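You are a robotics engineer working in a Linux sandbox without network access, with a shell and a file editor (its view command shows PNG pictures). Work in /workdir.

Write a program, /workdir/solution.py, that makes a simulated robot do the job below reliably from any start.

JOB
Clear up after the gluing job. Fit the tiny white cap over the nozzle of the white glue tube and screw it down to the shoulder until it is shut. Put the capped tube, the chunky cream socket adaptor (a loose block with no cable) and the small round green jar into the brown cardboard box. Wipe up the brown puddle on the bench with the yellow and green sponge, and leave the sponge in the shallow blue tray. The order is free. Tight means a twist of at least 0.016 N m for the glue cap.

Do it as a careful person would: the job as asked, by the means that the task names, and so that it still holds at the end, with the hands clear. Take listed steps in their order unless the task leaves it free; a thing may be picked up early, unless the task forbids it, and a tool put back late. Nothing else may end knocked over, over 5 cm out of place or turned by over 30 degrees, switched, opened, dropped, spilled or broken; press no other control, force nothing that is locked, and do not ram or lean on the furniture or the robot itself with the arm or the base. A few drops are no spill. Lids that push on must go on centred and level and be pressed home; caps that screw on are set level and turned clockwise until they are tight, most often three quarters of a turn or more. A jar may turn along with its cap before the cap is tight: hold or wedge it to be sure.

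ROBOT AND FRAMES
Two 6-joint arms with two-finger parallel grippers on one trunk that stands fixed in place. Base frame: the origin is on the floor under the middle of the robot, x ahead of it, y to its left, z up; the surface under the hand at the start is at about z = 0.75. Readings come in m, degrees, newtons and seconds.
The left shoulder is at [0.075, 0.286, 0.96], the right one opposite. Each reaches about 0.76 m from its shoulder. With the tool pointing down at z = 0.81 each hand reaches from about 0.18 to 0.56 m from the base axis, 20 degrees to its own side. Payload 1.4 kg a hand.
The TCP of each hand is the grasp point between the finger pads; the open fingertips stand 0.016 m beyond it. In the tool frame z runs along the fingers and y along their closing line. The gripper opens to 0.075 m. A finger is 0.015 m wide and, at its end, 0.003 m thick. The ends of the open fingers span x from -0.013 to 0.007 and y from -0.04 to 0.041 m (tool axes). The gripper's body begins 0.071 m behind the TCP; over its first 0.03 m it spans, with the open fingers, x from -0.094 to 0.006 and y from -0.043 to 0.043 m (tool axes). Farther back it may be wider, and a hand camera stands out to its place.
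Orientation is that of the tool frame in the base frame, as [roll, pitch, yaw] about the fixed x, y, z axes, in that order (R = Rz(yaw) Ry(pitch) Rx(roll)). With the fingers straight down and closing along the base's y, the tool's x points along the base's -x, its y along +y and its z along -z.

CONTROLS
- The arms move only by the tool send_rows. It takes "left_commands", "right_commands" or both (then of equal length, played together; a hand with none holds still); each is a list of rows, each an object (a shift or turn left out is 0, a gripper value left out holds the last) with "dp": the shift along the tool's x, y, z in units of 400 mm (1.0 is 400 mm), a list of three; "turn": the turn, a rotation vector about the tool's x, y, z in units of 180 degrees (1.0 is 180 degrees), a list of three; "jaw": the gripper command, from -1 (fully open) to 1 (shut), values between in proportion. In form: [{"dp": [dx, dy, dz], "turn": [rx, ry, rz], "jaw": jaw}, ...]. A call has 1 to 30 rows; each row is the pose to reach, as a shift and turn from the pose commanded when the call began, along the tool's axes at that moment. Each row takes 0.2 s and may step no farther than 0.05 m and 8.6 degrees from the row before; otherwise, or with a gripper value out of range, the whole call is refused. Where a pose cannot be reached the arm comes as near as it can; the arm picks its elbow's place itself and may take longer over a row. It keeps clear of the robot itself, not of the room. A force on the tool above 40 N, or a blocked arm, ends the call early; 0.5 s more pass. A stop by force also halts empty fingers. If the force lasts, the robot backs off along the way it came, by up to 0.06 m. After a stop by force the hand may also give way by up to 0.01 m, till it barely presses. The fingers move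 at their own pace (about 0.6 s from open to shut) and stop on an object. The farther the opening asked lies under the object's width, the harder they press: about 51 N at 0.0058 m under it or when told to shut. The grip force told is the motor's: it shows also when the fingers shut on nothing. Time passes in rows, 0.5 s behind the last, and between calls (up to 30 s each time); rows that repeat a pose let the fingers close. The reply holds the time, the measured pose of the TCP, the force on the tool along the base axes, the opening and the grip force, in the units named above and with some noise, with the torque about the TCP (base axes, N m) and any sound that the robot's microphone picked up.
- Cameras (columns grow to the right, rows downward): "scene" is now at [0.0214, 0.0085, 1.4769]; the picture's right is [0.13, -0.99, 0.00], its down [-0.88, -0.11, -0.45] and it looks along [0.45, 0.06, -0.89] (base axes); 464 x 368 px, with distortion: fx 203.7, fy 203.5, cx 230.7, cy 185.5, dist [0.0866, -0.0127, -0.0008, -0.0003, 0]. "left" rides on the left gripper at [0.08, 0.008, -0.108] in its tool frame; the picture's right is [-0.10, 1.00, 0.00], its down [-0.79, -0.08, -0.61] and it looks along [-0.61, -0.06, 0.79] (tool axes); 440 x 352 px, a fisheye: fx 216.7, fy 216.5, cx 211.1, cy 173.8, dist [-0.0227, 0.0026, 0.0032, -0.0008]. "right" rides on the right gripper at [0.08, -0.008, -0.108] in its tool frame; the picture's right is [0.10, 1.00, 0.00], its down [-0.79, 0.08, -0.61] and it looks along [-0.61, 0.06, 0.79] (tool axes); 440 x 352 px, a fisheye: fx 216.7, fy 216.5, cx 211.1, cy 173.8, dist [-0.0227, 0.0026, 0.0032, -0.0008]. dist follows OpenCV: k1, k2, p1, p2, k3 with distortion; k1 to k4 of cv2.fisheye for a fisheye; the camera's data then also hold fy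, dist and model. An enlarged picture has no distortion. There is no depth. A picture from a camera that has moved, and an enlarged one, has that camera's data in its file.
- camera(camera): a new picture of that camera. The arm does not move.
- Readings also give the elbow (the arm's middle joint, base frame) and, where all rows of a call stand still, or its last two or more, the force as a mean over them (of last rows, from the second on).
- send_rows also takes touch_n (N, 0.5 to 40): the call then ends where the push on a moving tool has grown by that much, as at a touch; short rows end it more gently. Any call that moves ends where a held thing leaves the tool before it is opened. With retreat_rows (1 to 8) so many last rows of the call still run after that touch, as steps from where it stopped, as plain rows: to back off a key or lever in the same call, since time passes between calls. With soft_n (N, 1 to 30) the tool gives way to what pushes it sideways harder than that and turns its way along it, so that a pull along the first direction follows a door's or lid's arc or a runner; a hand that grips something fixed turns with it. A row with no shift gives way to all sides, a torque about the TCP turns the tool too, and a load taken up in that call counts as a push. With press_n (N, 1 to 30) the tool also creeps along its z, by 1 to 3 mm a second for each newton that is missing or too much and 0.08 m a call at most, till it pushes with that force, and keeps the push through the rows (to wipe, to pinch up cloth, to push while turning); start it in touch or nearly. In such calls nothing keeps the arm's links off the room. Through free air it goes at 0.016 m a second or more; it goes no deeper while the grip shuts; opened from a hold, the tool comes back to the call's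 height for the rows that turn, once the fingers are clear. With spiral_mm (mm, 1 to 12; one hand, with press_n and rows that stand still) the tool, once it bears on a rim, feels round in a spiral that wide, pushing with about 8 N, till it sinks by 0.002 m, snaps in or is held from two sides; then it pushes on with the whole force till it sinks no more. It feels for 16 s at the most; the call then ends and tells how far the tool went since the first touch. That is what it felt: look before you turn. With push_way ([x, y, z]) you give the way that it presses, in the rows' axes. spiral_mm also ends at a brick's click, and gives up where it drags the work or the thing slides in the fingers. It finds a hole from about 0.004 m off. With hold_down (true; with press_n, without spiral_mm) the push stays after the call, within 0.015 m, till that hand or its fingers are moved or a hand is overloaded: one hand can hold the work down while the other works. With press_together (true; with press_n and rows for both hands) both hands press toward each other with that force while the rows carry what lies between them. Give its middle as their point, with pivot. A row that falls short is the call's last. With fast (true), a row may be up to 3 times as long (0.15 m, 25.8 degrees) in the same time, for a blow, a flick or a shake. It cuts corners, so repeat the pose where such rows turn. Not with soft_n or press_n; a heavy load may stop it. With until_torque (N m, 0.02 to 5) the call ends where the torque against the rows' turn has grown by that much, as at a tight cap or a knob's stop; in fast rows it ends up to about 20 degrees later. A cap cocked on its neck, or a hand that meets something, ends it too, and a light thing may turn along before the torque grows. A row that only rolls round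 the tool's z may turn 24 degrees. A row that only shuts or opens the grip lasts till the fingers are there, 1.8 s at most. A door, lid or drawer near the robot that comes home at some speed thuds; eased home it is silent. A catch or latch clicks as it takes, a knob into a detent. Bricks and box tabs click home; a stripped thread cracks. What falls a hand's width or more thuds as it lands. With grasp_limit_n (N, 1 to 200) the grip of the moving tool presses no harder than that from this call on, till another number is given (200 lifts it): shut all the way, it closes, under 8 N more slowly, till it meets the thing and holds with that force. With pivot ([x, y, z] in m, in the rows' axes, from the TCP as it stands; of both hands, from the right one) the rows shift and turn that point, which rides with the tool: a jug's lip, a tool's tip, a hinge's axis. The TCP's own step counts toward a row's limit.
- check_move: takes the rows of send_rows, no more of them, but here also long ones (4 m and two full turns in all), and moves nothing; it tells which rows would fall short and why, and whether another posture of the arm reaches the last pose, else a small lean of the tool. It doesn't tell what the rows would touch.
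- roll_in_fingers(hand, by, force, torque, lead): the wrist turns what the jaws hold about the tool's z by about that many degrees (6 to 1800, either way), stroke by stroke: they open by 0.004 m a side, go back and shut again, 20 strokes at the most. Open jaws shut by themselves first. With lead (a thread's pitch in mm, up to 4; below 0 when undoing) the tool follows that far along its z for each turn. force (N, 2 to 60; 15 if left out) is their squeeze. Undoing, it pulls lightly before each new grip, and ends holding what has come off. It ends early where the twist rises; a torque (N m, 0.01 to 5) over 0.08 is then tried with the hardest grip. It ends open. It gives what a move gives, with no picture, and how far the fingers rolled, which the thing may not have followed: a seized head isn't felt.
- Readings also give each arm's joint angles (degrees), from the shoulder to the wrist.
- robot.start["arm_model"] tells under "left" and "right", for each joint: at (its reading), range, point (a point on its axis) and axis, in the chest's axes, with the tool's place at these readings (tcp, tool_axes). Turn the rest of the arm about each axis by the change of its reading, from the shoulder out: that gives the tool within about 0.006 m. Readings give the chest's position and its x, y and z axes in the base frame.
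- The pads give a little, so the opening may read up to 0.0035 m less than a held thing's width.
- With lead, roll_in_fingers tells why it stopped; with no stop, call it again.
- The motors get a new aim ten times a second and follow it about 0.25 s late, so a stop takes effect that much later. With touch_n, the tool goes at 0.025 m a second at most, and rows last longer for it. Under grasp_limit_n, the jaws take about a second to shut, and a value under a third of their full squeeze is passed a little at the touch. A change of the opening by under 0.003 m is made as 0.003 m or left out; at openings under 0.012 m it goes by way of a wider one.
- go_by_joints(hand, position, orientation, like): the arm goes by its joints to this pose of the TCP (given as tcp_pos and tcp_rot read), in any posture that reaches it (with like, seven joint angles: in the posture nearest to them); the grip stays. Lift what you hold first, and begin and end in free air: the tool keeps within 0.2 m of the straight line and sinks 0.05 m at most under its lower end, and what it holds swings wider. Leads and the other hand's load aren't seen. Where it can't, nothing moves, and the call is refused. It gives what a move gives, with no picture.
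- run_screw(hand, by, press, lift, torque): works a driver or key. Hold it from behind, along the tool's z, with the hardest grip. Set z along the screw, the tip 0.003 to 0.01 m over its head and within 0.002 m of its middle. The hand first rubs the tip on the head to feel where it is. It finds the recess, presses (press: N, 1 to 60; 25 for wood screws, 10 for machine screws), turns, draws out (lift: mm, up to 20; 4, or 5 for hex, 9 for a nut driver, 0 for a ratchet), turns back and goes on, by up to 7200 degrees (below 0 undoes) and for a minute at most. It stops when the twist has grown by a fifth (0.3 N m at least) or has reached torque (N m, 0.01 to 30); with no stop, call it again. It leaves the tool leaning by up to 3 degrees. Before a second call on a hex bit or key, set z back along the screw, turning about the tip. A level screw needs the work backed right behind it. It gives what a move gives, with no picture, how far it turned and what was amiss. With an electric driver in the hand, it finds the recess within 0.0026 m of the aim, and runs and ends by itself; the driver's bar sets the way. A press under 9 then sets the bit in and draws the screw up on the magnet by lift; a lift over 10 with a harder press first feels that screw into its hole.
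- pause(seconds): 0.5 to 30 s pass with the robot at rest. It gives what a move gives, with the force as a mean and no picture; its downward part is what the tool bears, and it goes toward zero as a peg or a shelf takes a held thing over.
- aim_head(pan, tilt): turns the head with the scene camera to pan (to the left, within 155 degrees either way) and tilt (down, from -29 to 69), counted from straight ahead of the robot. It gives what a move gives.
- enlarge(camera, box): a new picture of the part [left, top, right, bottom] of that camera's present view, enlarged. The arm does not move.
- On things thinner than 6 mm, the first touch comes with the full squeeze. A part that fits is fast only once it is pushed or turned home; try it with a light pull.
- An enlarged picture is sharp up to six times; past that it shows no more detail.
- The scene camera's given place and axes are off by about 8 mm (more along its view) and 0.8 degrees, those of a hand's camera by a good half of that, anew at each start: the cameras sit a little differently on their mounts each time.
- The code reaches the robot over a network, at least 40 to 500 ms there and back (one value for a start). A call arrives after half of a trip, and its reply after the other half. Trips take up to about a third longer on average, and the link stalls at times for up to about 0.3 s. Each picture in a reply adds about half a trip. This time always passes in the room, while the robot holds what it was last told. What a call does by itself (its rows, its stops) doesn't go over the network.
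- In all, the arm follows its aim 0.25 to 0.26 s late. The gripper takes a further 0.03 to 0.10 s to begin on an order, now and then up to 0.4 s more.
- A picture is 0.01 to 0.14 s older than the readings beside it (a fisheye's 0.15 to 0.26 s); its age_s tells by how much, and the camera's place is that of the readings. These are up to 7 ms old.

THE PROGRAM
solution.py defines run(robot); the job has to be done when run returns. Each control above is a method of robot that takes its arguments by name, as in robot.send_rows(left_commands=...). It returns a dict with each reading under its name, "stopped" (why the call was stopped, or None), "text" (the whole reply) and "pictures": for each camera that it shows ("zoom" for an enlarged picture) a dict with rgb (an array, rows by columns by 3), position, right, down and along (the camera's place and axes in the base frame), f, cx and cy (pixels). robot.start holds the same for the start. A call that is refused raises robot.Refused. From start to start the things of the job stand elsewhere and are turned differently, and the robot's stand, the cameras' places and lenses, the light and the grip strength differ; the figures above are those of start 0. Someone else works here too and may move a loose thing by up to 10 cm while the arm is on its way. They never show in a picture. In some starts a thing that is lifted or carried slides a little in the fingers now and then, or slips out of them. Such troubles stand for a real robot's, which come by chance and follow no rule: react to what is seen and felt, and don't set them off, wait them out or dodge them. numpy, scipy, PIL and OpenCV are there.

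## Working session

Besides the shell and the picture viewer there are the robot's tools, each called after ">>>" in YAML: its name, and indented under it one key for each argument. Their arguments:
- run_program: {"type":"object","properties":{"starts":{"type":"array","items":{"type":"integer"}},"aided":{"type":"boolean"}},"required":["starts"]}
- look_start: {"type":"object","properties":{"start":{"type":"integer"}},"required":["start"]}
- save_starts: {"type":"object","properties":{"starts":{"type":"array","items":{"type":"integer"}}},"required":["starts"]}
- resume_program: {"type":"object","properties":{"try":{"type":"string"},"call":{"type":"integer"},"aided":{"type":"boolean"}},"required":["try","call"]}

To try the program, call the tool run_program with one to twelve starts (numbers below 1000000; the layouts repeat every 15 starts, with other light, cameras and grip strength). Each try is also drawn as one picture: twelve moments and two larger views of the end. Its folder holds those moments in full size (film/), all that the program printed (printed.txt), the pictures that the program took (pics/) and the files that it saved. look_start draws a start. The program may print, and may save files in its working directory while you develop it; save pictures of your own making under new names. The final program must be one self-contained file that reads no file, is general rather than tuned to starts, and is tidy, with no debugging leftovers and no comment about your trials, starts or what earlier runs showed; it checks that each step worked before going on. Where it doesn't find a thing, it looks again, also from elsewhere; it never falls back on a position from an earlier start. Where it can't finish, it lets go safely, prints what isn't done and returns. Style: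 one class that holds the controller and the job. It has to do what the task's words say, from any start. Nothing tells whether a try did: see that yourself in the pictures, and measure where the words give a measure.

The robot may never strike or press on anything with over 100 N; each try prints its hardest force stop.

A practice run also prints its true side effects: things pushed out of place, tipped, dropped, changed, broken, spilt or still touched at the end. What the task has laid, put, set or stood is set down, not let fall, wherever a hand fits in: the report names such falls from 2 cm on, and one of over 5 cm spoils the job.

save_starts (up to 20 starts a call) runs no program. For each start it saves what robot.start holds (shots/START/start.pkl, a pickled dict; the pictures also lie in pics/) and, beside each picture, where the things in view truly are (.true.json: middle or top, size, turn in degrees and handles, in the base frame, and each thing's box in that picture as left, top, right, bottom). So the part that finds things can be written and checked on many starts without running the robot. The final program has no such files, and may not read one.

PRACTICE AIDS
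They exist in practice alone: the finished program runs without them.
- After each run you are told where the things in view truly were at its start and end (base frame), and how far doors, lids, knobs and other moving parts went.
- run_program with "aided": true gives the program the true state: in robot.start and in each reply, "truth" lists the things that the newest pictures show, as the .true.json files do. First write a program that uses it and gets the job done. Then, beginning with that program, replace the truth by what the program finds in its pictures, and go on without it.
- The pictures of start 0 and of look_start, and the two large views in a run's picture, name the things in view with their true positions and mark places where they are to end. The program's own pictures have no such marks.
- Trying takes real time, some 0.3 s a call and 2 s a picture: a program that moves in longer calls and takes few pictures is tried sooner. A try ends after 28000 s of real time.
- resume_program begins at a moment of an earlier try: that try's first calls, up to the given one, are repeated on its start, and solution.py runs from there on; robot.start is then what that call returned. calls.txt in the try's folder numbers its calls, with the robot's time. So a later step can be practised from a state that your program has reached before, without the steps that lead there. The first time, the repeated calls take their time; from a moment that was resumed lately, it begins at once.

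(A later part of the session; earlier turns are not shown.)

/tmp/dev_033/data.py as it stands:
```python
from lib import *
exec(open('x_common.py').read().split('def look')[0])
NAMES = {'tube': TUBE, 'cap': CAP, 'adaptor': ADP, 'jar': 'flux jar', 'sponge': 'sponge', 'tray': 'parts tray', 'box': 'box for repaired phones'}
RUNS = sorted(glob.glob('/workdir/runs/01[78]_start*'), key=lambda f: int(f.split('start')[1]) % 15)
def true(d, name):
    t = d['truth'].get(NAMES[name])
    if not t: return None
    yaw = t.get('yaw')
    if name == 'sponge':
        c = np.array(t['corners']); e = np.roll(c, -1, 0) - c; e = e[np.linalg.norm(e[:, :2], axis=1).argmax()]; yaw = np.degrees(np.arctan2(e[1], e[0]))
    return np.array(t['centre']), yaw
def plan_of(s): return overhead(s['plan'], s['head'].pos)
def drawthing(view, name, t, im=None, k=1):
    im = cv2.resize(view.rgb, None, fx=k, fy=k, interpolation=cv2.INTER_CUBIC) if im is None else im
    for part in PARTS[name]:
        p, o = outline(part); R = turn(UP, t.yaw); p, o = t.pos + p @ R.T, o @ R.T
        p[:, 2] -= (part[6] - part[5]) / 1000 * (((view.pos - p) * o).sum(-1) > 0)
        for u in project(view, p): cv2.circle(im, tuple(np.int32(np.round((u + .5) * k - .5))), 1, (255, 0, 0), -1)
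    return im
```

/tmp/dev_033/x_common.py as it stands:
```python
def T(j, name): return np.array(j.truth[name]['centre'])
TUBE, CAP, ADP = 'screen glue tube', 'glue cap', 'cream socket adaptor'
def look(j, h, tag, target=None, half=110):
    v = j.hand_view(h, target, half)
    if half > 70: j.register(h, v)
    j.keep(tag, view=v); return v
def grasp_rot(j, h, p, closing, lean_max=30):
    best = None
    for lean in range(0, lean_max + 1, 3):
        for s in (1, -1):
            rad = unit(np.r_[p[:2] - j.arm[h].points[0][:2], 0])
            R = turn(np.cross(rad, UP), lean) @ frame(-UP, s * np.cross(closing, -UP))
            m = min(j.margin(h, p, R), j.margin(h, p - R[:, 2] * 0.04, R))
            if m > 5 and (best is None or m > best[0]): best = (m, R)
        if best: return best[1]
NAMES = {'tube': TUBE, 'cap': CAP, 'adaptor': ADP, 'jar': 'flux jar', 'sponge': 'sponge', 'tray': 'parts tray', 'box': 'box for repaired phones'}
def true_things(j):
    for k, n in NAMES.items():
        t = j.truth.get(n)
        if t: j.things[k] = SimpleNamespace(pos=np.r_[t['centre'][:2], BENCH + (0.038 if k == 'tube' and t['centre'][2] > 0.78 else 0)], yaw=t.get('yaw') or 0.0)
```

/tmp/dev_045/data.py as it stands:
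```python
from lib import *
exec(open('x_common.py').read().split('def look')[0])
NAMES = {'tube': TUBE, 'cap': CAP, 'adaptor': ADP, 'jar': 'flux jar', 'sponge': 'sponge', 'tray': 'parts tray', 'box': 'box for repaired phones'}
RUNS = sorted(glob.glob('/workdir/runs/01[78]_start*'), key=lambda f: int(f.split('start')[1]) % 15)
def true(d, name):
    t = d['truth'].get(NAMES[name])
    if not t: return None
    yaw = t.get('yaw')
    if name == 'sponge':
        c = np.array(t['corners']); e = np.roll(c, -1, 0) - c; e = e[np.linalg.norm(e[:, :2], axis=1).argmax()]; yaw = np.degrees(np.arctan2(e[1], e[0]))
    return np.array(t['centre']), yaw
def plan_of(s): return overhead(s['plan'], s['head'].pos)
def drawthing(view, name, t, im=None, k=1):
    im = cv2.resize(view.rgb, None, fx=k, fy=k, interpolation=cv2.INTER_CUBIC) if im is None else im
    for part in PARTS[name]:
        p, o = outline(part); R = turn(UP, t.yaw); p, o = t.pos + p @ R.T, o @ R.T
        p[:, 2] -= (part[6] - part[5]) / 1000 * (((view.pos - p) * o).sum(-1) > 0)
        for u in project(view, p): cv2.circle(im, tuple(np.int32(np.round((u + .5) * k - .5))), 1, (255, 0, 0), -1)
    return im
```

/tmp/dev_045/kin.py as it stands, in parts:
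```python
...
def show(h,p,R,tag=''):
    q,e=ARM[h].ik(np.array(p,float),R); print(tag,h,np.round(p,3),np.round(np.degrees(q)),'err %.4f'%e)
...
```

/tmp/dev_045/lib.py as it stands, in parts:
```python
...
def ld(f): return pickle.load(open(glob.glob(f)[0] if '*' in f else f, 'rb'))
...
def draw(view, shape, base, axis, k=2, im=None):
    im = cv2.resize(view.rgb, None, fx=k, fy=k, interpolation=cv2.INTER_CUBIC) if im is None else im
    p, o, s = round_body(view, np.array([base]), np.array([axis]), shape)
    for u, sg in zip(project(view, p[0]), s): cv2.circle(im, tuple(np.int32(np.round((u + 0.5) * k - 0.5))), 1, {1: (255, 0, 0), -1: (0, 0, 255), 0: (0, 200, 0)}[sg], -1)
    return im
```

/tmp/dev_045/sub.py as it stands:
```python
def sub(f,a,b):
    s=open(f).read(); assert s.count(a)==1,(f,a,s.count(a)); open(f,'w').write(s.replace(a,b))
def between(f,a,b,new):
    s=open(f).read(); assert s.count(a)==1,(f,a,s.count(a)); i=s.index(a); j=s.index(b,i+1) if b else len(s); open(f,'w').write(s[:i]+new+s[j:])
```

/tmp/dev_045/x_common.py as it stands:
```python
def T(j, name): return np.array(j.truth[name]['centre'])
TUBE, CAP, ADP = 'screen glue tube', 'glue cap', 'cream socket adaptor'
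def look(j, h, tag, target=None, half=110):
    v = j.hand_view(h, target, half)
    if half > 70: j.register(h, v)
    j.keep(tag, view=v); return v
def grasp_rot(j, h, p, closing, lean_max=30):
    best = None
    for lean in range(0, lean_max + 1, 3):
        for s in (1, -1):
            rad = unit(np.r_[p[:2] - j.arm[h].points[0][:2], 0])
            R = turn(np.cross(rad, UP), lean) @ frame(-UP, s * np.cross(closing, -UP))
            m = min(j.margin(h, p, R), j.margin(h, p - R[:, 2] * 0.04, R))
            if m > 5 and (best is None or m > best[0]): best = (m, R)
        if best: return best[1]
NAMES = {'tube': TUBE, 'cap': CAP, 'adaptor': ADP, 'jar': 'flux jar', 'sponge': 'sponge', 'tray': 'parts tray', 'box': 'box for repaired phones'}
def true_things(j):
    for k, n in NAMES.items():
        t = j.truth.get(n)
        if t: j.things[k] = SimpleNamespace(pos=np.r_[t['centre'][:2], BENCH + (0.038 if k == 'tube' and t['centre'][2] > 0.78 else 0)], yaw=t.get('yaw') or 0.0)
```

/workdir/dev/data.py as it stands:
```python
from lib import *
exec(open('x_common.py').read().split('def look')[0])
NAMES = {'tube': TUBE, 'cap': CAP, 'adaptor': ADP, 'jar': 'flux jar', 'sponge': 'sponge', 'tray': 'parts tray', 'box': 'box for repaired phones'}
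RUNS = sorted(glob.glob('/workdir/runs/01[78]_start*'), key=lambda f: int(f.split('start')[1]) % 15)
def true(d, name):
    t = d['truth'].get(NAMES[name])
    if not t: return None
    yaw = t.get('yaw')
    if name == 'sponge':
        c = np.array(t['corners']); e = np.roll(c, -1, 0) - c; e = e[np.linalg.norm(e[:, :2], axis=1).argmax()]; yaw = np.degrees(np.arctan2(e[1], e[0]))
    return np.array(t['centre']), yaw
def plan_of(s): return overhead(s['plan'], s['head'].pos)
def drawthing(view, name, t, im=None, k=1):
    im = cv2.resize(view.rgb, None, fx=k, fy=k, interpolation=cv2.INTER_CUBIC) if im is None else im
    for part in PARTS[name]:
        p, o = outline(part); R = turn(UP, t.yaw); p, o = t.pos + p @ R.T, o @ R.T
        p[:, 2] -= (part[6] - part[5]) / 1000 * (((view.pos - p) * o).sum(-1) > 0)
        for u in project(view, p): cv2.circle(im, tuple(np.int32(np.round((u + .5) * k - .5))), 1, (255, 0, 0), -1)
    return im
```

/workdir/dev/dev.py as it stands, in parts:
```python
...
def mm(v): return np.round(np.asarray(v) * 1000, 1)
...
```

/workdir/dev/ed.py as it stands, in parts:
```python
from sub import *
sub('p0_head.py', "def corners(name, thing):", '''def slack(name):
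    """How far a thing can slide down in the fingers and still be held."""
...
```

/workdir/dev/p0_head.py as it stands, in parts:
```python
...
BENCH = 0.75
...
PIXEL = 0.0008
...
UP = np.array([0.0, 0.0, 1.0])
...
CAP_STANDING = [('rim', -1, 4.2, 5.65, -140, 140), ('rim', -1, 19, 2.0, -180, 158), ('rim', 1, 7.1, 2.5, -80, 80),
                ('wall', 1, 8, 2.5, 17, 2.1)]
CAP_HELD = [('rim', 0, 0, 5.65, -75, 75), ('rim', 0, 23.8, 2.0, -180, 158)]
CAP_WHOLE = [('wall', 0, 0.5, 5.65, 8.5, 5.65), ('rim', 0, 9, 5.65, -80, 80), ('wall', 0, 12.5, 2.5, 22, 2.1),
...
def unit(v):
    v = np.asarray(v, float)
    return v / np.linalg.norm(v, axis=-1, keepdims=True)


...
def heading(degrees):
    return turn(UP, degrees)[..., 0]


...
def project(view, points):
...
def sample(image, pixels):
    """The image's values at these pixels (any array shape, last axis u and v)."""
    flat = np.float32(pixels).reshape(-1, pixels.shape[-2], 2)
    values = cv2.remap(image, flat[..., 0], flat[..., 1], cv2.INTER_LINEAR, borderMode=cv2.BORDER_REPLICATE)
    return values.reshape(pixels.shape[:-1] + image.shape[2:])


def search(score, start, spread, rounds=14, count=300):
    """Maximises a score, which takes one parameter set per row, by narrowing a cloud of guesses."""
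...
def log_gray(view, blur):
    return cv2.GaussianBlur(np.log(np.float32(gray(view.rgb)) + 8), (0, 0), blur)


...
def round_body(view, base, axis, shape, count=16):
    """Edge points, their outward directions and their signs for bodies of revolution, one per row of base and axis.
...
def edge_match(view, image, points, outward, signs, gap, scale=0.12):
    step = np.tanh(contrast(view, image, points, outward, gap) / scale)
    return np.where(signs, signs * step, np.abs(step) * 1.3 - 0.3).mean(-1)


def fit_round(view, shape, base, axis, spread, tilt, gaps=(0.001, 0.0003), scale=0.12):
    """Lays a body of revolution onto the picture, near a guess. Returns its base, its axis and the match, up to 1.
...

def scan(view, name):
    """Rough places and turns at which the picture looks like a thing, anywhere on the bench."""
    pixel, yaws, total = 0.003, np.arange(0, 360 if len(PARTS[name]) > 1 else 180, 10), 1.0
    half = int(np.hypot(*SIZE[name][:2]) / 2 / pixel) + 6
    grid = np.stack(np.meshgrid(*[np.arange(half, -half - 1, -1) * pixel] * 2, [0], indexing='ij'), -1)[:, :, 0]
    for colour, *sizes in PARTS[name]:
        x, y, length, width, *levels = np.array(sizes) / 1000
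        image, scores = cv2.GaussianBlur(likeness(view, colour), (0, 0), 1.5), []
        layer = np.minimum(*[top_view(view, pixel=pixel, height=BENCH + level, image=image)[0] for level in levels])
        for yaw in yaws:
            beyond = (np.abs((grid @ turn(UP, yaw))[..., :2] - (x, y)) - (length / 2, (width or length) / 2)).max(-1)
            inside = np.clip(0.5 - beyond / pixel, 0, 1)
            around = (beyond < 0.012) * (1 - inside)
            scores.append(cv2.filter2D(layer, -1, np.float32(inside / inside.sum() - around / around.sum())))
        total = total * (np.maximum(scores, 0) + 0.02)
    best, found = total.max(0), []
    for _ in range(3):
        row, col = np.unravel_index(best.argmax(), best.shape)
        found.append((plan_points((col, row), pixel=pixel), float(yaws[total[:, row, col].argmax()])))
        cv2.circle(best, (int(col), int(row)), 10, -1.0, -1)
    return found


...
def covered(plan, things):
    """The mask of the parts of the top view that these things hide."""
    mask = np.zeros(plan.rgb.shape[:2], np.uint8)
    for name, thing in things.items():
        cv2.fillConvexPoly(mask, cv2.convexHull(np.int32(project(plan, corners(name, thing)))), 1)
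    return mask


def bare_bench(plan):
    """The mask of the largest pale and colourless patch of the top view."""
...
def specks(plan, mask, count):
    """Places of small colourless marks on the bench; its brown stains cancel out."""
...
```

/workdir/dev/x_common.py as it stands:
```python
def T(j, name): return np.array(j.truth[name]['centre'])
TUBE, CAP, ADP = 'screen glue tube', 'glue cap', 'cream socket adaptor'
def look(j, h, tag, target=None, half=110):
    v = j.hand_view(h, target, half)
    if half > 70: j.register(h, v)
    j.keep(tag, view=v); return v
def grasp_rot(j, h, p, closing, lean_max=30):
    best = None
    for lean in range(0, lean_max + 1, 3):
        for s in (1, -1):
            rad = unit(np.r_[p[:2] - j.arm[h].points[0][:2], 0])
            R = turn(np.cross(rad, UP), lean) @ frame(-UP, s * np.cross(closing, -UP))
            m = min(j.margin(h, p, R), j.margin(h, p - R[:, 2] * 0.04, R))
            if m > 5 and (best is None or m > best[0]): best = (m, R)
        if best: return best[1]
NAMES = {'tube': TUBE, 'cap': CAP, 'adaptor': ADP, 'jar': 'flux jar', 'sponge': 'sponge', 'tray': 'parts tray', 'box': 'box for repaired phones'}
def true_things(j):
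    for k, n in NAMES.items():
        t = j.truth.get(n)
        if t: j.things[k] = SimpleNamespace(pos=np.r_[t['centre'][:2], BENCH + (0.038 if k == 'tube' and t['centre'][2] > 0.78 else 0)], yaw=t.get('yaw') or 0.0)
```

>>> run_program:
  starts: [0,1,2,3,4,5,6,7]
  aided: true

```text
start 0: the program ran to its end; ended at 112 s after 63 calls; force stops 0; side effects: sponge was laid on the spill, not wiped over it; picture: runs/048_start0/film.png
truly, at the start (base frame, m): screen glue tube middle [0.5, -0.058, 0.796], turned 89.0 degrees; box for repaired phones middle [0.429, 0.378, 0.78], turned 37.0 degrees; cream socket adaptor middle [0.5, -0.064, 0.769], turned 90.0 degrees; flux jar middle [0.52, 0.07, 0.762], turned 90.0 degrees; sponge middle [0.402, -0.338, 0.766]; parts tray top [0.52, -0.29, 0.751], turned 88.0 degrees; green flux lid middle [0.52, 0.07, 0.771], turned 90.0 degrees; parts tray middle [0.52, -0.29, 0.759], turned 90.0 degrees; yellow screwdriver middle [0.613, -0.178, 0.756], turned 87.0 degrees; hot air heat knob middle [0.569, -0.402, 0.808], turned to -0.0 degrees (shut -120.0, open 120.0); hot air station flex middle [0.613, -0.032, 0.757]; red screwdriver middle [0.636, -0.188, 0.756], turned 98.0 degrees; hot air station plug middle [0.61, 0.2, 0.783], turned 90.0 degrees; hot air switch middle [0.574, -0.445, 0.807], turned to 12.0 degrees (shut 12.0, open -12.0)
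truly, at the end (base frame, m): screen glue tube middle [0.5, -0.058, 0.796], turned 89.0 degrees; box for repaired phones middle [0.429, 0.378, 0.78], turned 37.0 degrees; cream socket adaptor middle [0.5, -0.064, 0.769], turned 90.0 degrees; flux jar middle [0.52, 0.07, 0.762], turned 90.0 degrees; sponge middle [0.402, -0.338, 0.766]; parts tray top [0.52, -0.29, 0.751], turned 88.0 degrees; glue cap middle [0.378, -0.214, 0.754], turned 37.0 degrees; parts tray middle [0.52, -0.29, 0.759], turned 90.0 degrees; yellow screwdriver middle [0.613, -0.178, 0.756], turned 87.0 degrees; red screwdriver middle [0.636, -0.188, 0.756], turned 98.0 degrees; hot air heat knob middle [0.569, -0.402, 0.808], turned to -0.0 degrees (shut -120.0, open 120.0); hot air station flex middle [0.613, -0.032, 0.757]; hot air switch middle [0.574, -0.445, 0.807], turned to 12.0 degrees (shut 12.0, open -12.0); green flux lid middle [0.52, 0.07, 0.771], turned 90.0 degrees; hot air station middle [0.645, -0.416, 0.817], turned -90.0 degrees; hot air handpiece middle [0.684, -0.338, 0.795], turned -180.0 degrees
truly, parts that move: hot air heat knob turns from -120 (shut) to 120 (open) degrees: -0 at the start, -0 to -0 on the way, -0 at the end; hot air switch turns from 12 (shut) to -12 (open) degrees: 12 at the start, 12 to 12 on the way, 12 at the end
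{'name': 'glue cap', 'centre': [0.378, -0.214, 0.754], 'size': [0.012, 0.011, 0.019], 'yaw': 37.0, 'tilt': 101, 'foot_top_z': [0.746, 0.761]}

start 1: the program ran to its end; ended at 120 s after 63 calls; force stops 0; side effects: sponge was laid on the spill, not wiped over it; picture: runs/048_start1/film.png
truly, at the start (base frame, m): screen glue tube middle [0.5, -0.108, 0.796], turned 89.0 degrees; box for repaired phones middle [0.427, 0.289, 0.78], turned 19.0 degrees; cream socket adaptor middle [0.5, -0.114, 0.769], turned 90.0 degrees; flux jar middle [0.52, 0.02, 0.762], turned 90.0 degrees; sponge middle [0.352, -0.317, 0.766]; parts tray top [0.42, -0.443, 0.751], turned 147.0 degrees; parts tray middle [0.42, -0.443, 0.759], turned 149.0 degrees; green flux lid middle [0.52, 0.02, 0.771], turned 90.0 degrees; hot air heat knob middle [0.569, -0.452, 0.808], turned to -0.0 degrees (shut -120.0, open 120.0); yellow screwdriver middle [0.613, -0.228, 0.756], turned 87.0 degrees; hot air station plug middle [0.61, 0.15, 0.783], turned 90.0 degrees; red screwdriver middle [0.636, -0.238, 0.756], turned 98.0 degrees; hot air station middle [0.645, -0.466, 0.817], turned -90.0 degrees; hot air station flex middle [0.613, -0.082, 0.757]; charging hub plug middle [0.61, 0.247, 0.783], turned 90.0 degrees
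truly, at the end (base frame, m): screen glue tube middle [0.5, -0.108, 0.796], turned 89.0 degrees; box for repaired phones middle [0.427, 0.289, 0.78], turned 19.0 degrees; cream socket adaptor middle [0.5, -0.114, 0.769], turned 90.0 degrees; flux jar middle [0.52, 0.02, 0.762], turned 90.0 degrees; sponge middle [0.352, -0.317, 0.766]; parts tray top [0.42, -0.443, 0.751], turned 147.0 degrees; glue cap middle [0.449, -0.143, 0.754], turned 82.0 degrees; green flux lid middle [0.52, 0.02, 0.771], turned 90.0 degrees; hot air station flex middle [0.613, -0.082, 0.757]; yellow screwdriver middle [0.613, -0.228, 0.756], turned 87.0 degrees; red screwdriver middle [0.636, -0.238, 0.756], turned 98.0 degrees; grey phone battery middle [0.645, 0.0, 0.753], turned 172.0 degrees; blue phone battery middle [0.705, -0.025, 0.753], turned -160.0 degrees; parts tray middle [0.42, -0.443, 0.759], turned 149.0 degrees; board brush middle [0.725, -0.22, 0.758], turned 94.0 degrees; hot air heat knob middle [0.569, -0.452, 0.808], turned to -0.0 degrees (shut -120.0, open 120.0)
truly, parts that move: hot air heat knob turns from -120 (shut) to 120 (open) degrees: -0 at the start, -0 to -0 on the way, -0 at the end; hot air switch turns from 12 (shut) to -12 (open) degrees: 12 at the start, 12 to 12 on the way, 12 at the end
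{'name': 'glue cap', 'centre': [0.449, -0.143, 0.754], 'size': [0.012, 0.011, 0.019], 'yaw': 82.0, 'tilt': 101, 'foot_top_z': [0.744, 0.763]}

start 2: the program ran to its end; ended at 106 s after 63 calls; force stops 0; side effects: sponge was laid on the spill, not wiped over it; picture: runs/048_start2/film.png
truly, at the start (base frame, m): screen glue tube middle [0.5, -0.058, 0.796], turned 89.0 degrees; box for repaired phones middle [0.44, 0.312, 0.78], turned 7.0 degrees; cream socket adaptor middle [0.5, -0.064, 0.769], turned 90.0 degrees; flux jar middle [0.52, 0.07, 0.762], turned 90.0 degrees; sponge middle [0.408, -0.319, 0.766]; parts tray top [0.52, -0.29, 0.751], turned 88.0 degrees; green flux lid middle [0.52, 0.07, 0.771], turned 90.0 degrees; parts tray middle [0.52, -0.29, 0.759], turned 90.0 degrees; yellow screwdriver middle [0.613, -0.178, 0.756], turned 87.0 degrees; hot air heat knob middle [0.569, -0.402, 0.808], turned to -0.0 degrees (shut -120.0, open 120.0); hot air station flex middle [0.613, -0.032, 0.757]; red screwdriver middle [0.636, -0.188, 0.756], turned 98.0 degrees; hot air station plug middle [0.61, 0.2, 0.783], turned 90.0 degrees; grey phone battery middle [0.645, 0.05, 0.753], turned 172.0 degrees
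truly, at the end (base frame, m): screen glue tube middle [0.5, -0.058, 0.796], turned 89.0 degrees; box for repaired phones middle [0.44, 0.312, 0.78], turned 7.0 degrees; cream socket adaptor middle [0.5, -0.064, 0.769], turned 90.0 degrees; flux jar middle [0.52, 0.07, 0.762], turned 90.0 degrees; sponge middle [0.408, -0.319, 0.766]; parts tray top [0.52, -0.29, 0.751], turned 88.0 degrees; glue cap middle [0.398, -0.194, 0.754], turned 26.0 degrees; parts tray middle [0.52, -0.29, 0.759], turned 90.0 degrees; yellow screwdriver middle [0.613, -0.178, 0.756], turned 87.0 degrees; red screwdriver middle [0.636, -0.188, 0.756], turned 98.0 degrees; hot air heat knob middle [0.569, -0.402, 0.808], turned to -0.0 degrees (shut -120.0, open 120.0); hot air station flex middle [0.613, -0.032, 0.757]; hot air switch middle [0.574, -0.445, 0.807], turned to 12.0 degrees (shut 12.0, open -12.0); green flux lid middle [0.52, 0.07, 0.771], turned 90.0 degrees; hot air station middle [0.645, -0.416, 0.817], turned -90.0 degrees; hot air handpiece middle [0.684, -0.338, 0.795], turned -180.0 degrees
truly, parts that move: hot air heat knob turns from -120 (shut) to 120 (open) degrees: -0 at the start, -0 to -0 on the way, -0 at the end; hot air switch turns from 12 (shut) to -12 (open) degrees: 12 at the start, 12 to 12 on the way, 12 at the end
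{'name': 'glue cap', 'centre': [0.398, -0.194, 0.754], 'size': [0.012, 0.011, 0.019], 'yaw': 26.0, 'tilt': 101, 'foot_top_z': [0.745, 0.763]}

start 3: the program ran to its end; ended at 96 s after 61 calls; force stops 0; side effects: sponge was laid on the spill, not wiped over it; picture: runs/048_start3/film.png
truly, at the start (base frame, m): screen glue tube middle [0.5, -0.058, 0.796], turned 89.0 degrees; box for repaired phones middle [0.432, 0.347, 0.78], turned -62.0 degrees; cream socket adaptor middle [0.5, -0.064, 0.769], turned 90.0 degrees; flux jar middle [0.52, 0.07, 0.762], turned 90.0 degrees; sponge middle [0.405, -0.278, 0.766]; parts tray top [0.52, -0.29, 0.751], turned 88.0 degrees; green flux lid middle [0.52, 0.07, 0.771], turned 90.0 degrees; parts tray middle [0.52, -0.29, 0.759], turned 90.0 degrees; yellow screwdriver middle [0.613, -0.178, 0.756], turned 87.0 degrees; hot air heat knob middle [0.569, -0.402, 0.808], turned to -0.0 degrees (shut -120.0, open 120.0); hot air station flex middle [0.613, -0.032, 0.757]; red screwdriver middle [0.636, -0.188, 0.756], turned 98.0 degrees; hot air station plug middle [0.61, 0.2, 0.783], turned 90.0 degrees
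truly, at the end (base frame, m): screen glue tube middle [0.5, -0.058, 0.796], turned 89.0 degrees; box for repaired phones middle [0.432, 0.347, 0.78], turned -62.0 degrees; cream socket adaptor middle [0.5, -0.064, 0.769], turned 90.0 degrees; flux jar middle [0.52, 0.07, 0.762], turned 90.0 degrees; sponge middle [0.405, -0.278, 0.766]; parts tray top [0.52, -0.29, 0.751], turned 88.0 degrees; glue cap middle [0.475, -0.21, 0.754], turned 3.0 degrees; parts tray middle [0.52, -0.29, 0.759], turned 90.0 degrees; yellow screwdriver middle [0.613, -0.178, 0.756], turned 87.0 degrees; red screwdriver middle [0.636, -0.188, 0.756], turned 98.0 degrees; hot air heat knob middle [0.569, -0.402, 0.808], turned to -0.0 degrees (shut -120.0, open 120.0); hot air switch middle [0.574, -0.445, 0.807], turned to 12.0 degrees (shut 12.0, open -12.0); hot air station flex middle [0.613, -0.032, 0.757]; hot air handpiece middle [0.684, -0.338, 0.795], turned -180.0 degrees; hot air cradle middle [0.693, -0.338, 0.78], turned 90.0 degrees; hot air station middle [0.645, -0.416, 0.817], turned -90.0 degrees
truly, parts that move: hot air heat knob turns from -120 (shut) to 120 (open) degrees: -0 at the start, -0 to -0 on the way, -0 at the end; hot air switch turns from 12 (shut) to -12 (open) degrees: 12 at the start, 12 to 12 on the way, 12 at the end
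{'name': 'glue cap', 'centre': [0.475, -0.21, 0.754], 'size': [0.012, 0.011, 0.019], 'yaw': 3.0, 'tilt': 101, 'foot_top_z': [0.744, 0.763]}

start 4: the program ran to its end; ended at 104 s after 61 calls; force stops 0; side effects: sponge was laid on the spill, not wiped over it; picture: runs/048_start4/film.png
truly, at the start (base frame, m): screen glue tube middle [0.5, -0.108, 0.796], turned 89.0 degrees; box for repaired phones middle [0.427, 0.25, 0.78], turned -78.0 degrees; cream socket adaptor middle [0.5, -0.114, 0.769], turned 90.0 degrees; flux jar middle [0.52, 0.02, 0.762], turned 90.0 degrees; sponge middle [0.41, -0.3, 0.766]; parts tray top [0.409, -0.42, 0.751], turned 15.0 degrees; parts tray middle [0.409, -0.42, 0.759], turned 17.0 degrees; green flux lid middle [0.52, 0.02, 0.771], turned 90.0 degrees; hot air heat knob middle [0.569, -0.452, 0.808], turned to -0.0 degrees (shut -120.0, open 120.0); yellow screwdriver middle [0.613, -0.228, 0.756], turned 87.0 degrees; hot air station plug middle [0.61, 0.15, 0.783], turned 90.0 degrees; red screwdriver middle [0.636, -0.238, 0.756], turned 98.0 degrees; hot air station flex middle [0.613, -0.082, 0.757]; hot air station middle [0.645, -0.466, 0.817], turned -90.0 degrees; grey phone battery middle [0.645, 0.0, 0.753], turned 172.0 degrees
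truly, at the end (base frame, m): screen glue tube middle [0.5, -0.108, 0.796], turned 89.0 degrees; box for repaired phones middle [0.427, 0.25, 0.78], turned -78.0 degrees; cream socket adaptor middle [0.5, -0.114, 0.769], turned 90.0 degrees; flux jar middle [0.52, 0.02, 0.762], turned 90.0 degrees; sponge middle [0.41, -0.3, 0.766]; parts tray top [0.409, -0.42, 0.751], turned 15.0 degrees; glue cap middle [0.377, -0.113, 0.76], turned 116.0 degrees; green flux lid middle [0.52, 0.02, 0.771], turned 90.0 degrees; hot air station flex middle [0.613, -0.082, 0.757]; yellow screwdriver middle [0.613, -0.228, 0.756], turned 87.0 degrees; grey phone battery middle [0.645, 0.0, 0.753], turned 172.0 degrees; red screwdriver middle [0.636, -0.238, 0.756], turned 98.0 degrees; parts tray middle [0.409, -0.42, 0.759], turned 17.0 degrees; blue phone battery middle [0.705, -0.025, 0.753], turned -160.0 degrees; hot air station plug middle [0.61, 0.15, 0.783], turned 90.0 degrees; hot air heat knob middle [0.569, -0.452, 0.808], turned to -0.0 degrees (shut -120.0, open 120.0)
truly, parts that move: hot air heat knob turns from -120 (shut) to 120 (open) degrees: -0 at the start, -0 to -0 on the way, -0 at the end; hot air switch turns from 12 (shut) to -12 (open) degrees: 12 at the start, 12 to 12 on the way, 12 at the end
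{'name': 'glue cap', 'centre': [0.377, -0.113, 0.76], 'size': [0.012, 0.011, 0.019], 'yaw': 116.0, 'tilt': 0, 'foot_top_z': [0.75, 0.769]}

start 5: the program ran to its end; ended at 125 s after 64 calls; force stops 0; side effects: sponge was laid on the spill, not wiped over it; picture: runs/048_start5/film.png
truly, at the start (base frame, m): screen glue tube middle [0.5, -0.058, 0.796], turned 89.0 degrees; box for repaired phones middle [0.391, 0.372, 0.78], turned 174.0 degrees; cream socket adaptor middle [0.5, -0.064, 0.769], turned 90.0 degrees; flux jar middle [0.52, 0.07, 0.762], turned 90.0 degrees; sponge middle [0.353, -0.268, 0.766]; parts tray top [0.476, -0.4, 0.751], turned -28.0 degrees; green flux lid middle [0.52, 0.07, 0.771], turned 90.0 degrees; parts tray middle [0.476, -0.4, 0.759], turned -26.0 degrees; yellow screwdriver middle [0.613, -0.178, 0.756], turned 87.0 degrees; hot air heat knob middle [0.569, -0.402, 0.808], turned to -0.0 degrees (shut -120.0, open 120.0); hot air station plug middle [0.61, 0.2, 0.783], turned 90.0 degrees; red screwdriver middle [0.636, -0.188, 0.756], turned 98.0 degrees; hot air station flex middle [0.613, -0.032, 0.757]
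truly, at the end (base frame, m): screen glue tube middle [0.5, -0.058, 0.796], turned 89.0 degrees; box for repaired phones middle [0.391, 0.372, 0.78], turned 174.0 degrees; cream socket adaptor middle [0.5, -0.064, 0.769], turned 90.0 degrees; flux jar middle [0.52, 0.07, 0.762], turned 90.0 degrees; sponge middle [0.353, -0.268, 0.766]; parts tray top [0.476, -0.4, 0.751], turned -28.0 degrees; glue cap middle [0.461, -0.06, 0.754], turned 35.0 degrees; green flux lid middle [0.52, 0.07, 0.771], turned 90.0 degrees; hot air station flex middle [0.613, -0.032, 0.757]; grey phone battery middle [0.645, 0.05, 0.753], turned 172.0 degrees; yellow screwdriver middle [0.613, -0.178, 0.756], turned 87.0 degrees; red screwdriver middle [0.636, -0.188, 0.756], turned 98.0 degrees; blue phone battery middle [0.705, 0.025, 0.753], turned -160.0 degrees; hot air station plug middle [0.61, 0.2, 0.783], turned 90.0 degrees; board brush middle [0.725, -0.17, 0.758], turned 94.0 degrees; parts tray middle [0.476, -0.4, 0.759], turned -26.0 degrees
truly, parts that move: hot air heat knob turns from -120 (shut) to 120 (open) degrees: -0 at the start, -0 to -0 on the way, -0 at the end; hot air switch turns from 12 (shut) to -12 (open) degrees: 12 at the start, 12 to 12 on the way, 12 at the end
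{'name': 'glue cap', 'centre': [0.461, -0.06, 0.754], 'size': [0.012, 0.011, 0.019], 'yaw': 35.0, 'tilt': 101, 'foot_top_z': [0.744, 0.763]}

start 6: the program ran to its end; ended at 108 s after 62 calls; force stops 0; side effects: sponge was laid on the spill, not wiped over it; picture: runs/048_start6/film.png
truly, at the start (base frame, m): screen glue tube middle [0.5, -0.059, 0.796], turned 89.0 degrees; box for repaired phones middle [0.424, 0.316, 0.78], turned -52.0 degrees; cream socket adaptor middle [0.5, -0.064, 0.769], turned 90.0 degrees; flux jar middle [0.52, 0.07, 0.762], turned 90.0 degrees; sponge middle [0.408, -0.378, 0.766]; parts tray top [0.506, -0.236, 0.751], turned -173.0 degrees; green flux lid middle [0.52, 0.07, 0.771], turned 90.0 degrees; parts tray middle [0.506, -0.236, 0.759], turned -171.0 degrees; hot air heat knob middle [0.569, -0.402, 0.808], turned to -0.0 degrees (shut -120.0, open 120.0); yellow screwdriver middle [0.613, -0.178, 0.756], turned 87.0 degrees; hot air station plug middle [0.61, 0.2, 0.783], turned 90.0 degrees; hot air station flex middle [0.613, -0.032, 0.757]; red screwdriver middle [0.636, -0.188, 0.756], turned 98.0 degrees; grey phone battery middle [0.645, 0.05, 0.753], turned 172.0 degrees
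truly, at the end (base frame, m): screen glue tube middle [0.5, -0.059, 0.796], turned 89.0 degrees; box for repaired phones middle [0.424, 0.316, 0.78], turned -52.0 degrees; cream socket adaptor middle [0.5, -0.064, 0.769], turned 90.0 degrees; flux jar middle [0.52, 0.07, 0.762], turned 90.0 degrees; sponge middle [0.408, -0.378, 0.766]; parts tray top [0.506, -0.236, 0.751], turned -173.0 degrees; glue cap middle [0.489, -0.153, 0.754], turned -84.0 degrees; parts tray middle [0.506, -0.236, 0.759], turned -171.0 degrees; yellow screwdriver middle [0.613, -0.178, 0.756], turned 87.0 degrees; red screwdriver middle [0.636, -0.188, 0.756], turned 98.0 degrees; hot air station flex middle [0.613, -0.032, 0.757]; green flux lid middle [0.52, 0.07, 0.771], turned 90.0 degrees; board brush middle [0.725, -0.17, 0.758], turned 94.0 degrees; hot air heat knob middle [0.569, -0.402, 0.808], turned to -0.0 degrees (shut -120.0, open 120.0); grey phone battery middle [0.645, 0.05, 0.753], turned 172.0 degrees; hot air handpiece middle [0.684, -0.338, 0.795], turned -180.0 degrees
truly, parts that move: hot air heat knob turns from -120 (shut) to 120 (open) degrees: -0 at the start, -0 to -0 on the way, -0 at the end; hot air switch turns from 12 (shut) to -12 (open) degrees: 12 at the start, 12 to 12 on the way, 12 at the end
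{'name': 'glue cap', 'centre': [0.489, -0.153, 0.754], 'size': [0.012, 0.011, 0.019], 'yaw': -84.0, 'tilt': 101, 'foot_top_z': [0.746, 0.761]}

start 7: the program ran to its end; ended at 106 s after 63 calls; force stops 0; side effects: sponge was laid on the spill, not wiped over it; picture: runs/048_start7/film.png
truly, at the start (base frame, m): screen glue tube middle [0.5, -0.058, 0.796], turned 89.0 degrees; box for repaired phones middle [0.402, 0.26, 0.78], turned 54.0 degrees; cream socket adaptor middle [0.5, -0.064, 0.769], turned 90.0 degrees; flux jar middle [0.52, 0.07, 0.762], turned 90.0 degrees; sponge middle [0.381, -0.374, 0.766]; parts tray top [0.512, -0.261, 0.751], turned 88.0 degrees; green flux lid middle [0.52, 0.07, 0.771], turned 90.0 degrees; parts tray middle [0.512, -0.261, 0.759], turned 90.0 degrees; yellow screwdriver middle [0.613, -0.178, 0.756], turned 87.0 degrees; hot air heat knob middle [0.569, -0.402, 0.808], turned to -0.0 degrees (shut -120.0, open 120.0); hot air station plug middle [0.61, 0.2, 0.783], turned 90.0 degrees; hot air station flex middle [0.613, -0.032, 0.757]; red screwdriver middle [0.636, -0.188, 0.756], turned 98.0 degrees
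truly, at the end (base frame, m): screen glue tube middle [0.5, -0.058, 0.796], turned 89.0 degrees; box for repaired phones middle [0.402, 0.26, 0.78], turned 54.0 degrees; cream socket adaptor middle [0.5, -0.064, 0.769], turned 90.0 degrees; flux jar middle [0.52, 0.07, 0.762], turned 90.0 degrees; sponge middle [0.381, -0.374, 0.766]; parts tray top [0.512, -0.261, 0.751], turned 88.0 degrees; glue cap middle [0.385, -0.168, 0.754], turned 100.0 degrees; parts tray middle [0.512, -0.261, 0.759], turned 90.0 degrees; yellow screwdriver middle [0.613, -0.178, 0.756], turned 87.0 degrees; red screwdriver middle [0.636, -0.188, 0.756], turned 98.0 degrees; hot air station flex middle [0.613, -0.032, 0.757]; green flux lid middle [0.52, 0.07, 0.771], turned 90.0 degrees; hot air heat knob middle [0.569, -0.402, 0.808], turned to -0.0 degrees (shut -120.0, open 120.0); hot air switch middle [0.574, -0.445, 0.807], turned to 12.0 degrees (shut 12.0, open -12.0); board brush middle [0.725, -0.17, 0.758], turned 94.0 degrees; grey phone battery middle [0.645, 0.05, 0.753], turned 172.0 degrees
truly, parts that move: hot air heat knob turns from -120 (shut) to 120 (open) degrees: -0 at the start, -0 to -0 on the way, -0 at the end; hot air switch turns from 12 (shut) to -12 (open) degrees: 12 at the start, 12 to 12 on the way, 12 at the end
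{'name': 'glue cap', 'centre': [0.385, -0.168, 0.754], 'size': [0.012, 0.011, 0.019], 'yaw': 100.0, 'tilt': 101, 'foot_top_z': [0.744, 0.763]}
```

```bash
cd /workdir/dev; cat > t19.py <<'E'
from data import *
ims = []
for d in sorted(glob.glob('/workdir/runs/048_start*')):
    s = ld(sorted(glob.glob(d + '/k*_survey.pkl'))[-1]); z = ld(d + '/k*_zoom.pkl'); n = ld(d + '/k*_near.pkl')
    c = np.array(z['truth']['glue cap']['centre']); plan = plan_of(s)
    for v in (plan, z['view'], n['view']):
        u = project(v, c); h = int(0.028 * v.lens[0, 0] / np.linalg.norm(v.pos - c))
        ims.append(cv2.resize(cv2.getRectSubPix(v.rgb, (2 * h, 2 * h), tuple(map(float, u))), (200, 200), interpolation=cv2.INTER_CUBIC))
show(ims, 6)
E
python3 t19.py
```

```text
(no output)
```

View /tmp/a.png

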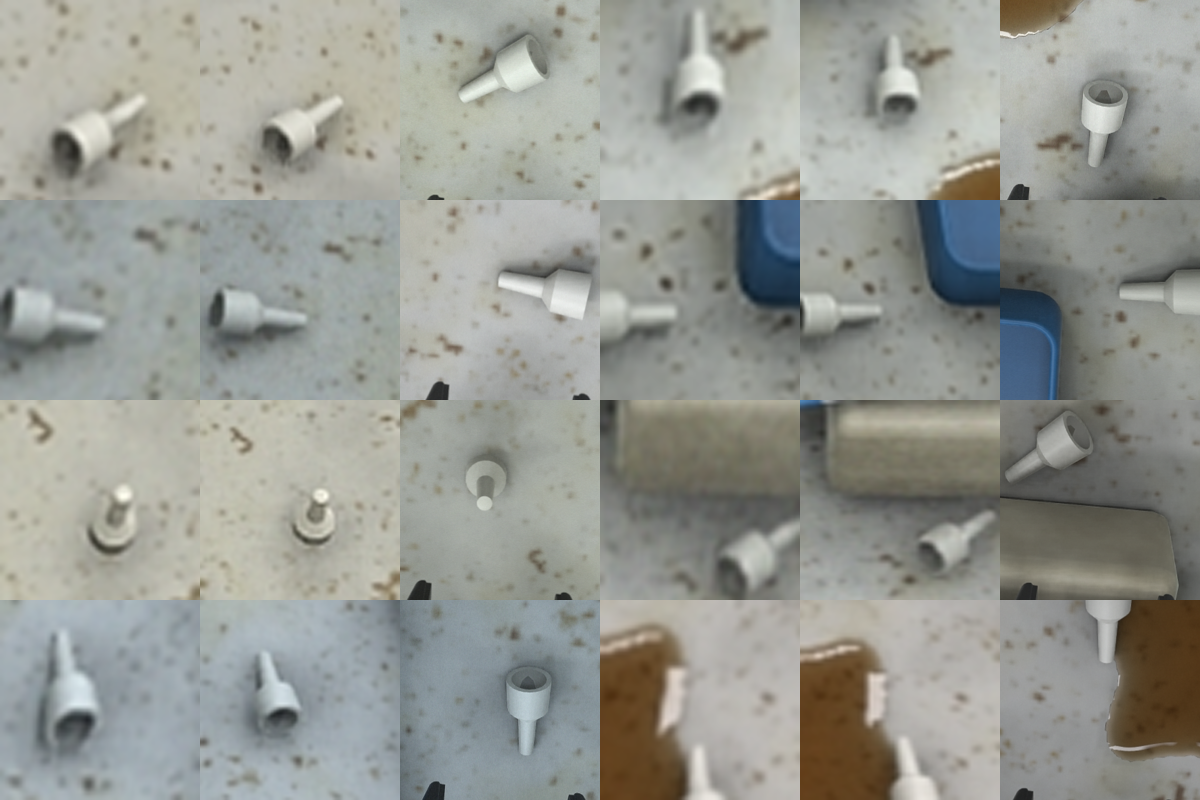

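```bash
cd /workdir/dev; cp -r /workdir/dev /tmp/dev_048; cat > q.py <<'E'
from sub import *
sub('p0_head.py', "CAP_HELD = ", """CAP_FALLEN = [('wall', -1, 1, 5.65, 8.5, 5.65), ('wall', -1, 12.5, 2.5, 23, 2.05), ('rim', -1, 23.8, 2.0, -180, 158),
              ('rim', 0, 9, 5.65, -80, 80), ('rim', 0, 0, 5.65, -80, 80)]
CAP_HELD = """)
sub('p0_head.py', "def scan(view, name):", '''def fit_fallen(view, pos, yaw, spread):
    """Lays the cap on its side onto the picture, near a guess. Its turn is the heading of its tip, which dips."""
    def score(guesses):
        axis = unit(heading(guesses[:, 2]) - UP * 0.2)
        mouth = guesses * (1, 1, 0) + UP * (BENCH + 0.005) - axis * 0.012
        return edge_match(view, image, *round_body(view, mouth, axis, CAP_FALLEN, 10), gap, 0.08)

    best = np.r_[pos[:2], yaw]
    for gap, rounds, count in ((0.002, 1, 4000), (0.0015, 4, 150), (0.0007, 6, 150)):
        image = log_gray(view, 0.5 * gap * view.lens[0, 0] / np.linalg.norm(view.pos - pos))
        best, match = search(score, best, spread, rounds, count)
        spread = (gap / 2, gap / 2, 3000 * gap)
    return SimpleNamespace(pos=np.r_[best[:2], BENCH], yaw=best[2] % 360, match=match)


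def scan(view, name):''')
E
python3 q.py; cat > t20.py <<'E'
from data import *
import time
ims = []
files = [sorted(glob.glob(d + '/k*_survey.pkl'))[-1] for d in sorted(glob.glob('/workdir/runs/048_start*'))] + ['/workdir/runs/047_start53/k277_survey.pkl', '/workdir/runs/047_start51/k098_survey.pkl'] + sorted(glob.glob('/workdir/runs/047_start*/k009_survey.pkl'))[:6] + [sorted(glob.glob(d + '/k*_survey.pkl'))[-1] for d in sorted(glob.glob('/workdir/runs/047_start4*'))]
for f in files:
    s = ld(f); plan = plan_of(s); th = {k: v for k, v in s['things'].items() if k != 'cap'}
    bare = bare_bench(plan) * (1 - covered(plan, th)); room = cv2.distanceTransform(bare, cv2.DIST_L2, 3) * PIXEL
    t0 = time.time(); sp = specks(plan, room > 0.006, 14)
    st = [fit_round(plan, CAP_STANDING, pos, UP, (0.004, 0.004, 0), 0, (0.0015, 0.0008))[2] for pos in sp]; t1 = time.time()
    fits = [fit_fallen(plan, p, 0, (0.005, 0.005, 180)) for p in sp]
    o = np.argsort([-x.match for x in fits]); b = fits[o[0]]
    other = max(x.match for x in fits if np.linalg.norm(x.pos - b.pos) > 0.02)
    line = '%s stand %.2f (#%d) fallen #%d %s %.0f q%.2f next %.2f  %.1fs %.1fs' % (f.split('/')[3], max(st), np.argmax(st), o[0], mm(b.pos[:2]), b.yaw, b.match, other, t1 - t0, time.time() - t1)
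    if '048' in f:
        n = ld(os.path.dirname(f) + '/k*_near.pkl')['view']; g = fit_fallen(n, b.pos, b.yaw, (0.002, 0.002, 8))
        line += ' near %s %.0f q%.2f' % (mm(g.pos - b.pos)[:2], g.yaw - b.yaw, g.match)
        ax = unit(heading(g.yaw) - UP * 0.2); ims.append(cv2.resize(draw(n, CAP_FALLEN, g.pos + UP * 0.005 - ax * 0.012, ax, 1), (300, 300)))
    print(line)
show(ims, 4)
E
python3 t20.py
```

```text
048_start0 stand 0.57 (#9) fallen #4 [ 371.4 -214.9] 308 q0.85 next 0.70  3.5s 0.9s near [0.3 0.2] -1 q0.89
048_start1 stand 0.51 (#10) fallen #2 [ 457.2 -142.7] 358 q0.86 next 0.68  3.1s 0.7s near [0.1 0.3] 0 q0.93
048_start2 stand 0.61 (#10) fallen #0 [ 393.2 -182.8] 269 q0.89 next 0.73  2.5s 0.7s near [-0.1  0.5] -0 q0.87
048_start3 stand 0.67 (#13) fallen #0 [ 470.8 -192.7] 279 q0.88 next 0.73  2.5s 0.7s near [-0.3  0.1] 2 q0.90
048_start4 stand 0.85 (#1) fallen #9 [ 569.7 -209.3] 333 q0.74 next 0.68  2.7s 0.8s near [-1.   1.2] -0 q-0.12
048_start5 stand 0.53 (#10) fallen #0 [448.8 -76. ] 309 q0.88 next 0.68  3.1s 0.8s near [ 0.6 -0.2] 2 q0.94
048_start6 stand 0.56 (#10) fallen #0 [ 492.3 -145.9] 5 q0.85 next 0.65  3.2s 0.8s near [0.4 0.8] 1 q0.90
048_start7 stand 0.57 (#13) fallen #0 [ 361.5 -168.2] 2 q0.89 next 0.65  3.2s 0.8s near [0.5 0.2] 2 q0.91
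047_start53 stand 0.63 (#9) fallen #0 [ 471.4 -122.2] 329 q0.79 next 0.72  3.3s 0.9s
047_start51 stand 0.59 (#10) fallen #0 [ 476.8 -172.5] 225 q0.74 next 0.70  3.2s 0.8s
047_start45 stand 0.90 (#2) fallen #6 [549.9  79.7] 165 q0.67 next 0.65  3.3s 0.9s
047_start46 stand 0.87 (#1) fallen #6 [562.5  23. ] 168 q0.67 next 0.66  2.9s 0.8s
047_start48 stand 0.92 (#2) fallen #6 [577.   83.3] 167 q0.69 next 0.67  2.9s 0.8s
047_start50 stand 0.86 (#2) fallen #6 [574.   70.4] 168 q0.66 next 0.65  2.9s 0.8s
047_start51 stand 0.91 (#2) fallen #6 [552.7  80.2] 168 q0.63 next 0.59  2.9s 0.8s
047_start52 stand 0.84 (#2) fallen #11 [ 568.  -155.3] 328 q0.65 next 0.61  3.0s 0.8s
047_start45 stand 0.57 (#6) fallen #6 [ 562.2 -152.8] 331 q0.64 next 0.62  3.0s 0.8s
047_start46 stand 0.49 (#11) fallen #3 [562.9  23.1] 14 q0.66 next 0.61  3.4s 0.9s
047_start48 stand 0.53 (#6) fallen #5 [574.   82.1] 15 q0.75 next 0.68  3.1s 0.8s
```

View /tmp/a.png

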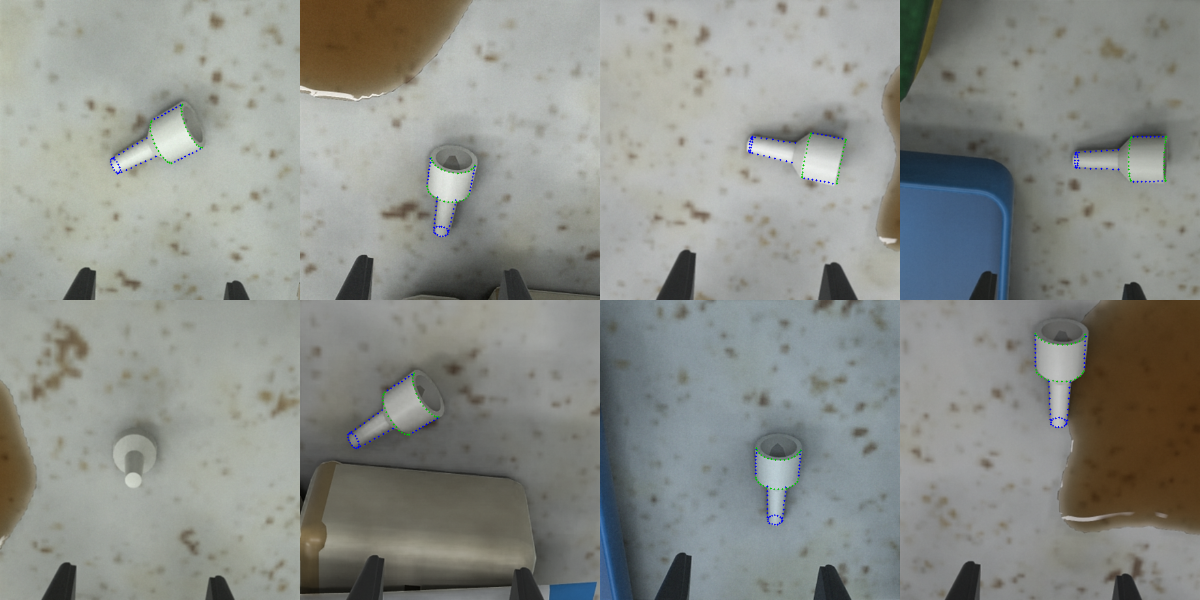

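```bash
cd /workdir/dev; cat > t20.py <<'E'
from data import *
files = [sorted(glob.glob(d + '/k*_survey.pkl'))[-1] for d in sorted(glob.glob('/workdir/runs/048_start*'))] + ['/workdir/runs/047_start53/k277_survey.pkl', '/workdir/runs/047_start51/k098_survey.pkl'] + [sorted(glob.glob(d + '/k*_survey.pkl'))[-1] for d in sorted(glob.glob('/workdir/runs/047_start*')) if d[-2:] not in ('51', '53')]
for f in files:
    s = ld(f); plan = plan_of(s); th = {k: v for k, v in s['things'].items() if k != 'cap'}
    bare = bare_bench(plan) * (1 - covered(plan, th)); room = cv2.distanceTransform(bare, cv2.DIST_L2, 3) * PIXEL
    sp = specks(plan, room > 0.006, 14)
    fits = sorted([fit_fallen(plan, p, 0, (0.005, 0.005, 180)) for p in sp], key=lambda x: -x.match)
    L = log_gray(plan, 1); out = []
    for b in fits[:4]:
        line = b.pos + UP * 0.007 + np.linspace(-0.008, 0.008, 9)[:, None] * heading(b.yaw)
        ring = b.pos + 0.02 * heading(np.arange(0, 360, 10))
        out.append('%d,%d q%.2f b%+.2f' % (*mm(b.pos[:2]), b.match, sample(L, project(plan, line)[None]).mean() - np.percentile(sample(L, project(plan, ring)[None]), 75)))
    print(f.split('/')[3], ' | '.join(out))
E
python3 t20.py
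```

```text
048_start0 371,-214 q0.85 b+0.11 | 371,-214 q0.85 b+0.11 | 565,72 q0.70 b-0.04 | 569,-160 q0.64 b-0.76
048_start1 457,-142 q0.86 b+0.06 | 457,-142 q0.86 b+0.06 | 587,-206 q0.68 b-0.65 | 584,29 q0.68 b-0.05
048_start2 393,-182 q0.89 b+0.11 | 568,-144 q0.73 b-0.72 | 559,89 q0.69 b-0.06 | 483,-495 q0.58 b+0.04
048_start3 470,-192 q0.88 b+0.17 | 470,-192 q0.88 b+0.17 | 562,-181 q0.73 b-0.32 | 571,-141 q0.73 b-0.77
048_start4 569,-209 q0.74 b-0.81 | 563,22 q0.68 b-0.05 | 477,-533 q0.60 b+0.07 | 403,22 q0.58 b-0.05
048_start5 448,-76 q0.88 b+0.10 | 564,-174 q0.68 b-0.61 | 561,58 q0.65 b-0.08 | 551,-168 q0.59 b-0.10
048_start6 492,-145 q0.85 b+0.09 | 492,-145 q0.85 b+0.07 | 583,85 q0.65 b-0.13 | 495,-501 q0.57 b+0.02
048_start7 361,-168 q0.89 b+0.13 | 546,76 q0.65 b-0.07 | 542,-152 q0.58 b-0.14 | 492,-535 q0.55 b+0.03
047_start53 471,-122 q0.79 b+0.11 | 471,-122 q0.79 b+0.11 | 576,19 q0.72 b-0.21 | 515,-522 q0.70 b+0.05
047_start51 476,-172 q0.74 b+0.03 | 476,-172 q0.74 b+0.04 | 560,81 q0.70 b-0.09 | 499,-488 q0.56 b-0.08
047_start45 562,-152 q0.64 b-0.66 | 556,80 q0.62 b-0.09 | 505,-539 q0.60 b+0.04 | 477,-509 q0.60 b+0.03
047_start46 562,23 q0.66 b-0.18 | 566,-205 q0.61 b-0.57 | 472,-519 q0.59 b-0.12 | 519,-521 q0.52 b-0.04
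047_start48 574,82 q0.75 b-0.12 | 577,-151 q0.68 b-0.77 | 513,-526 q0.67 b+0.04 | 573,-186 q0.60 b-0.79
047_start50 573,70 q0.65 b-0.19 | 517,-544 q0.58 b+0.03 | 565,-157 q0.56 b-0.19 | 496,-520 q0.53 b+0.08
047_start52 318,1 q0.65 b-0.03 | 579,74 q0.64 b-0.08 | 566,-152 q0.60 b-0.13 | 577,-154 q0.59 b-0.58
047_start54 530,-521 q0.63 b+0.03 | 446,83 q0.60 b-0.05 | 530,-485 q0.58 b-0.06 | 541,-491 q0.57 b+0.02
047_start55 574,-150 q0.72 b-0.72 | 569,84 q0.66 b-0.09 | 515,-530 q0.57 b+0.02 | 489,-502 q0.53 b+0.02
047_start57 520,41 q0.59 b-0.08 | 523,-187 q0.55 b-0.53 | 495,-502 q0.53 b+0.02 | 456,-514 q0.53 b+0.08
```

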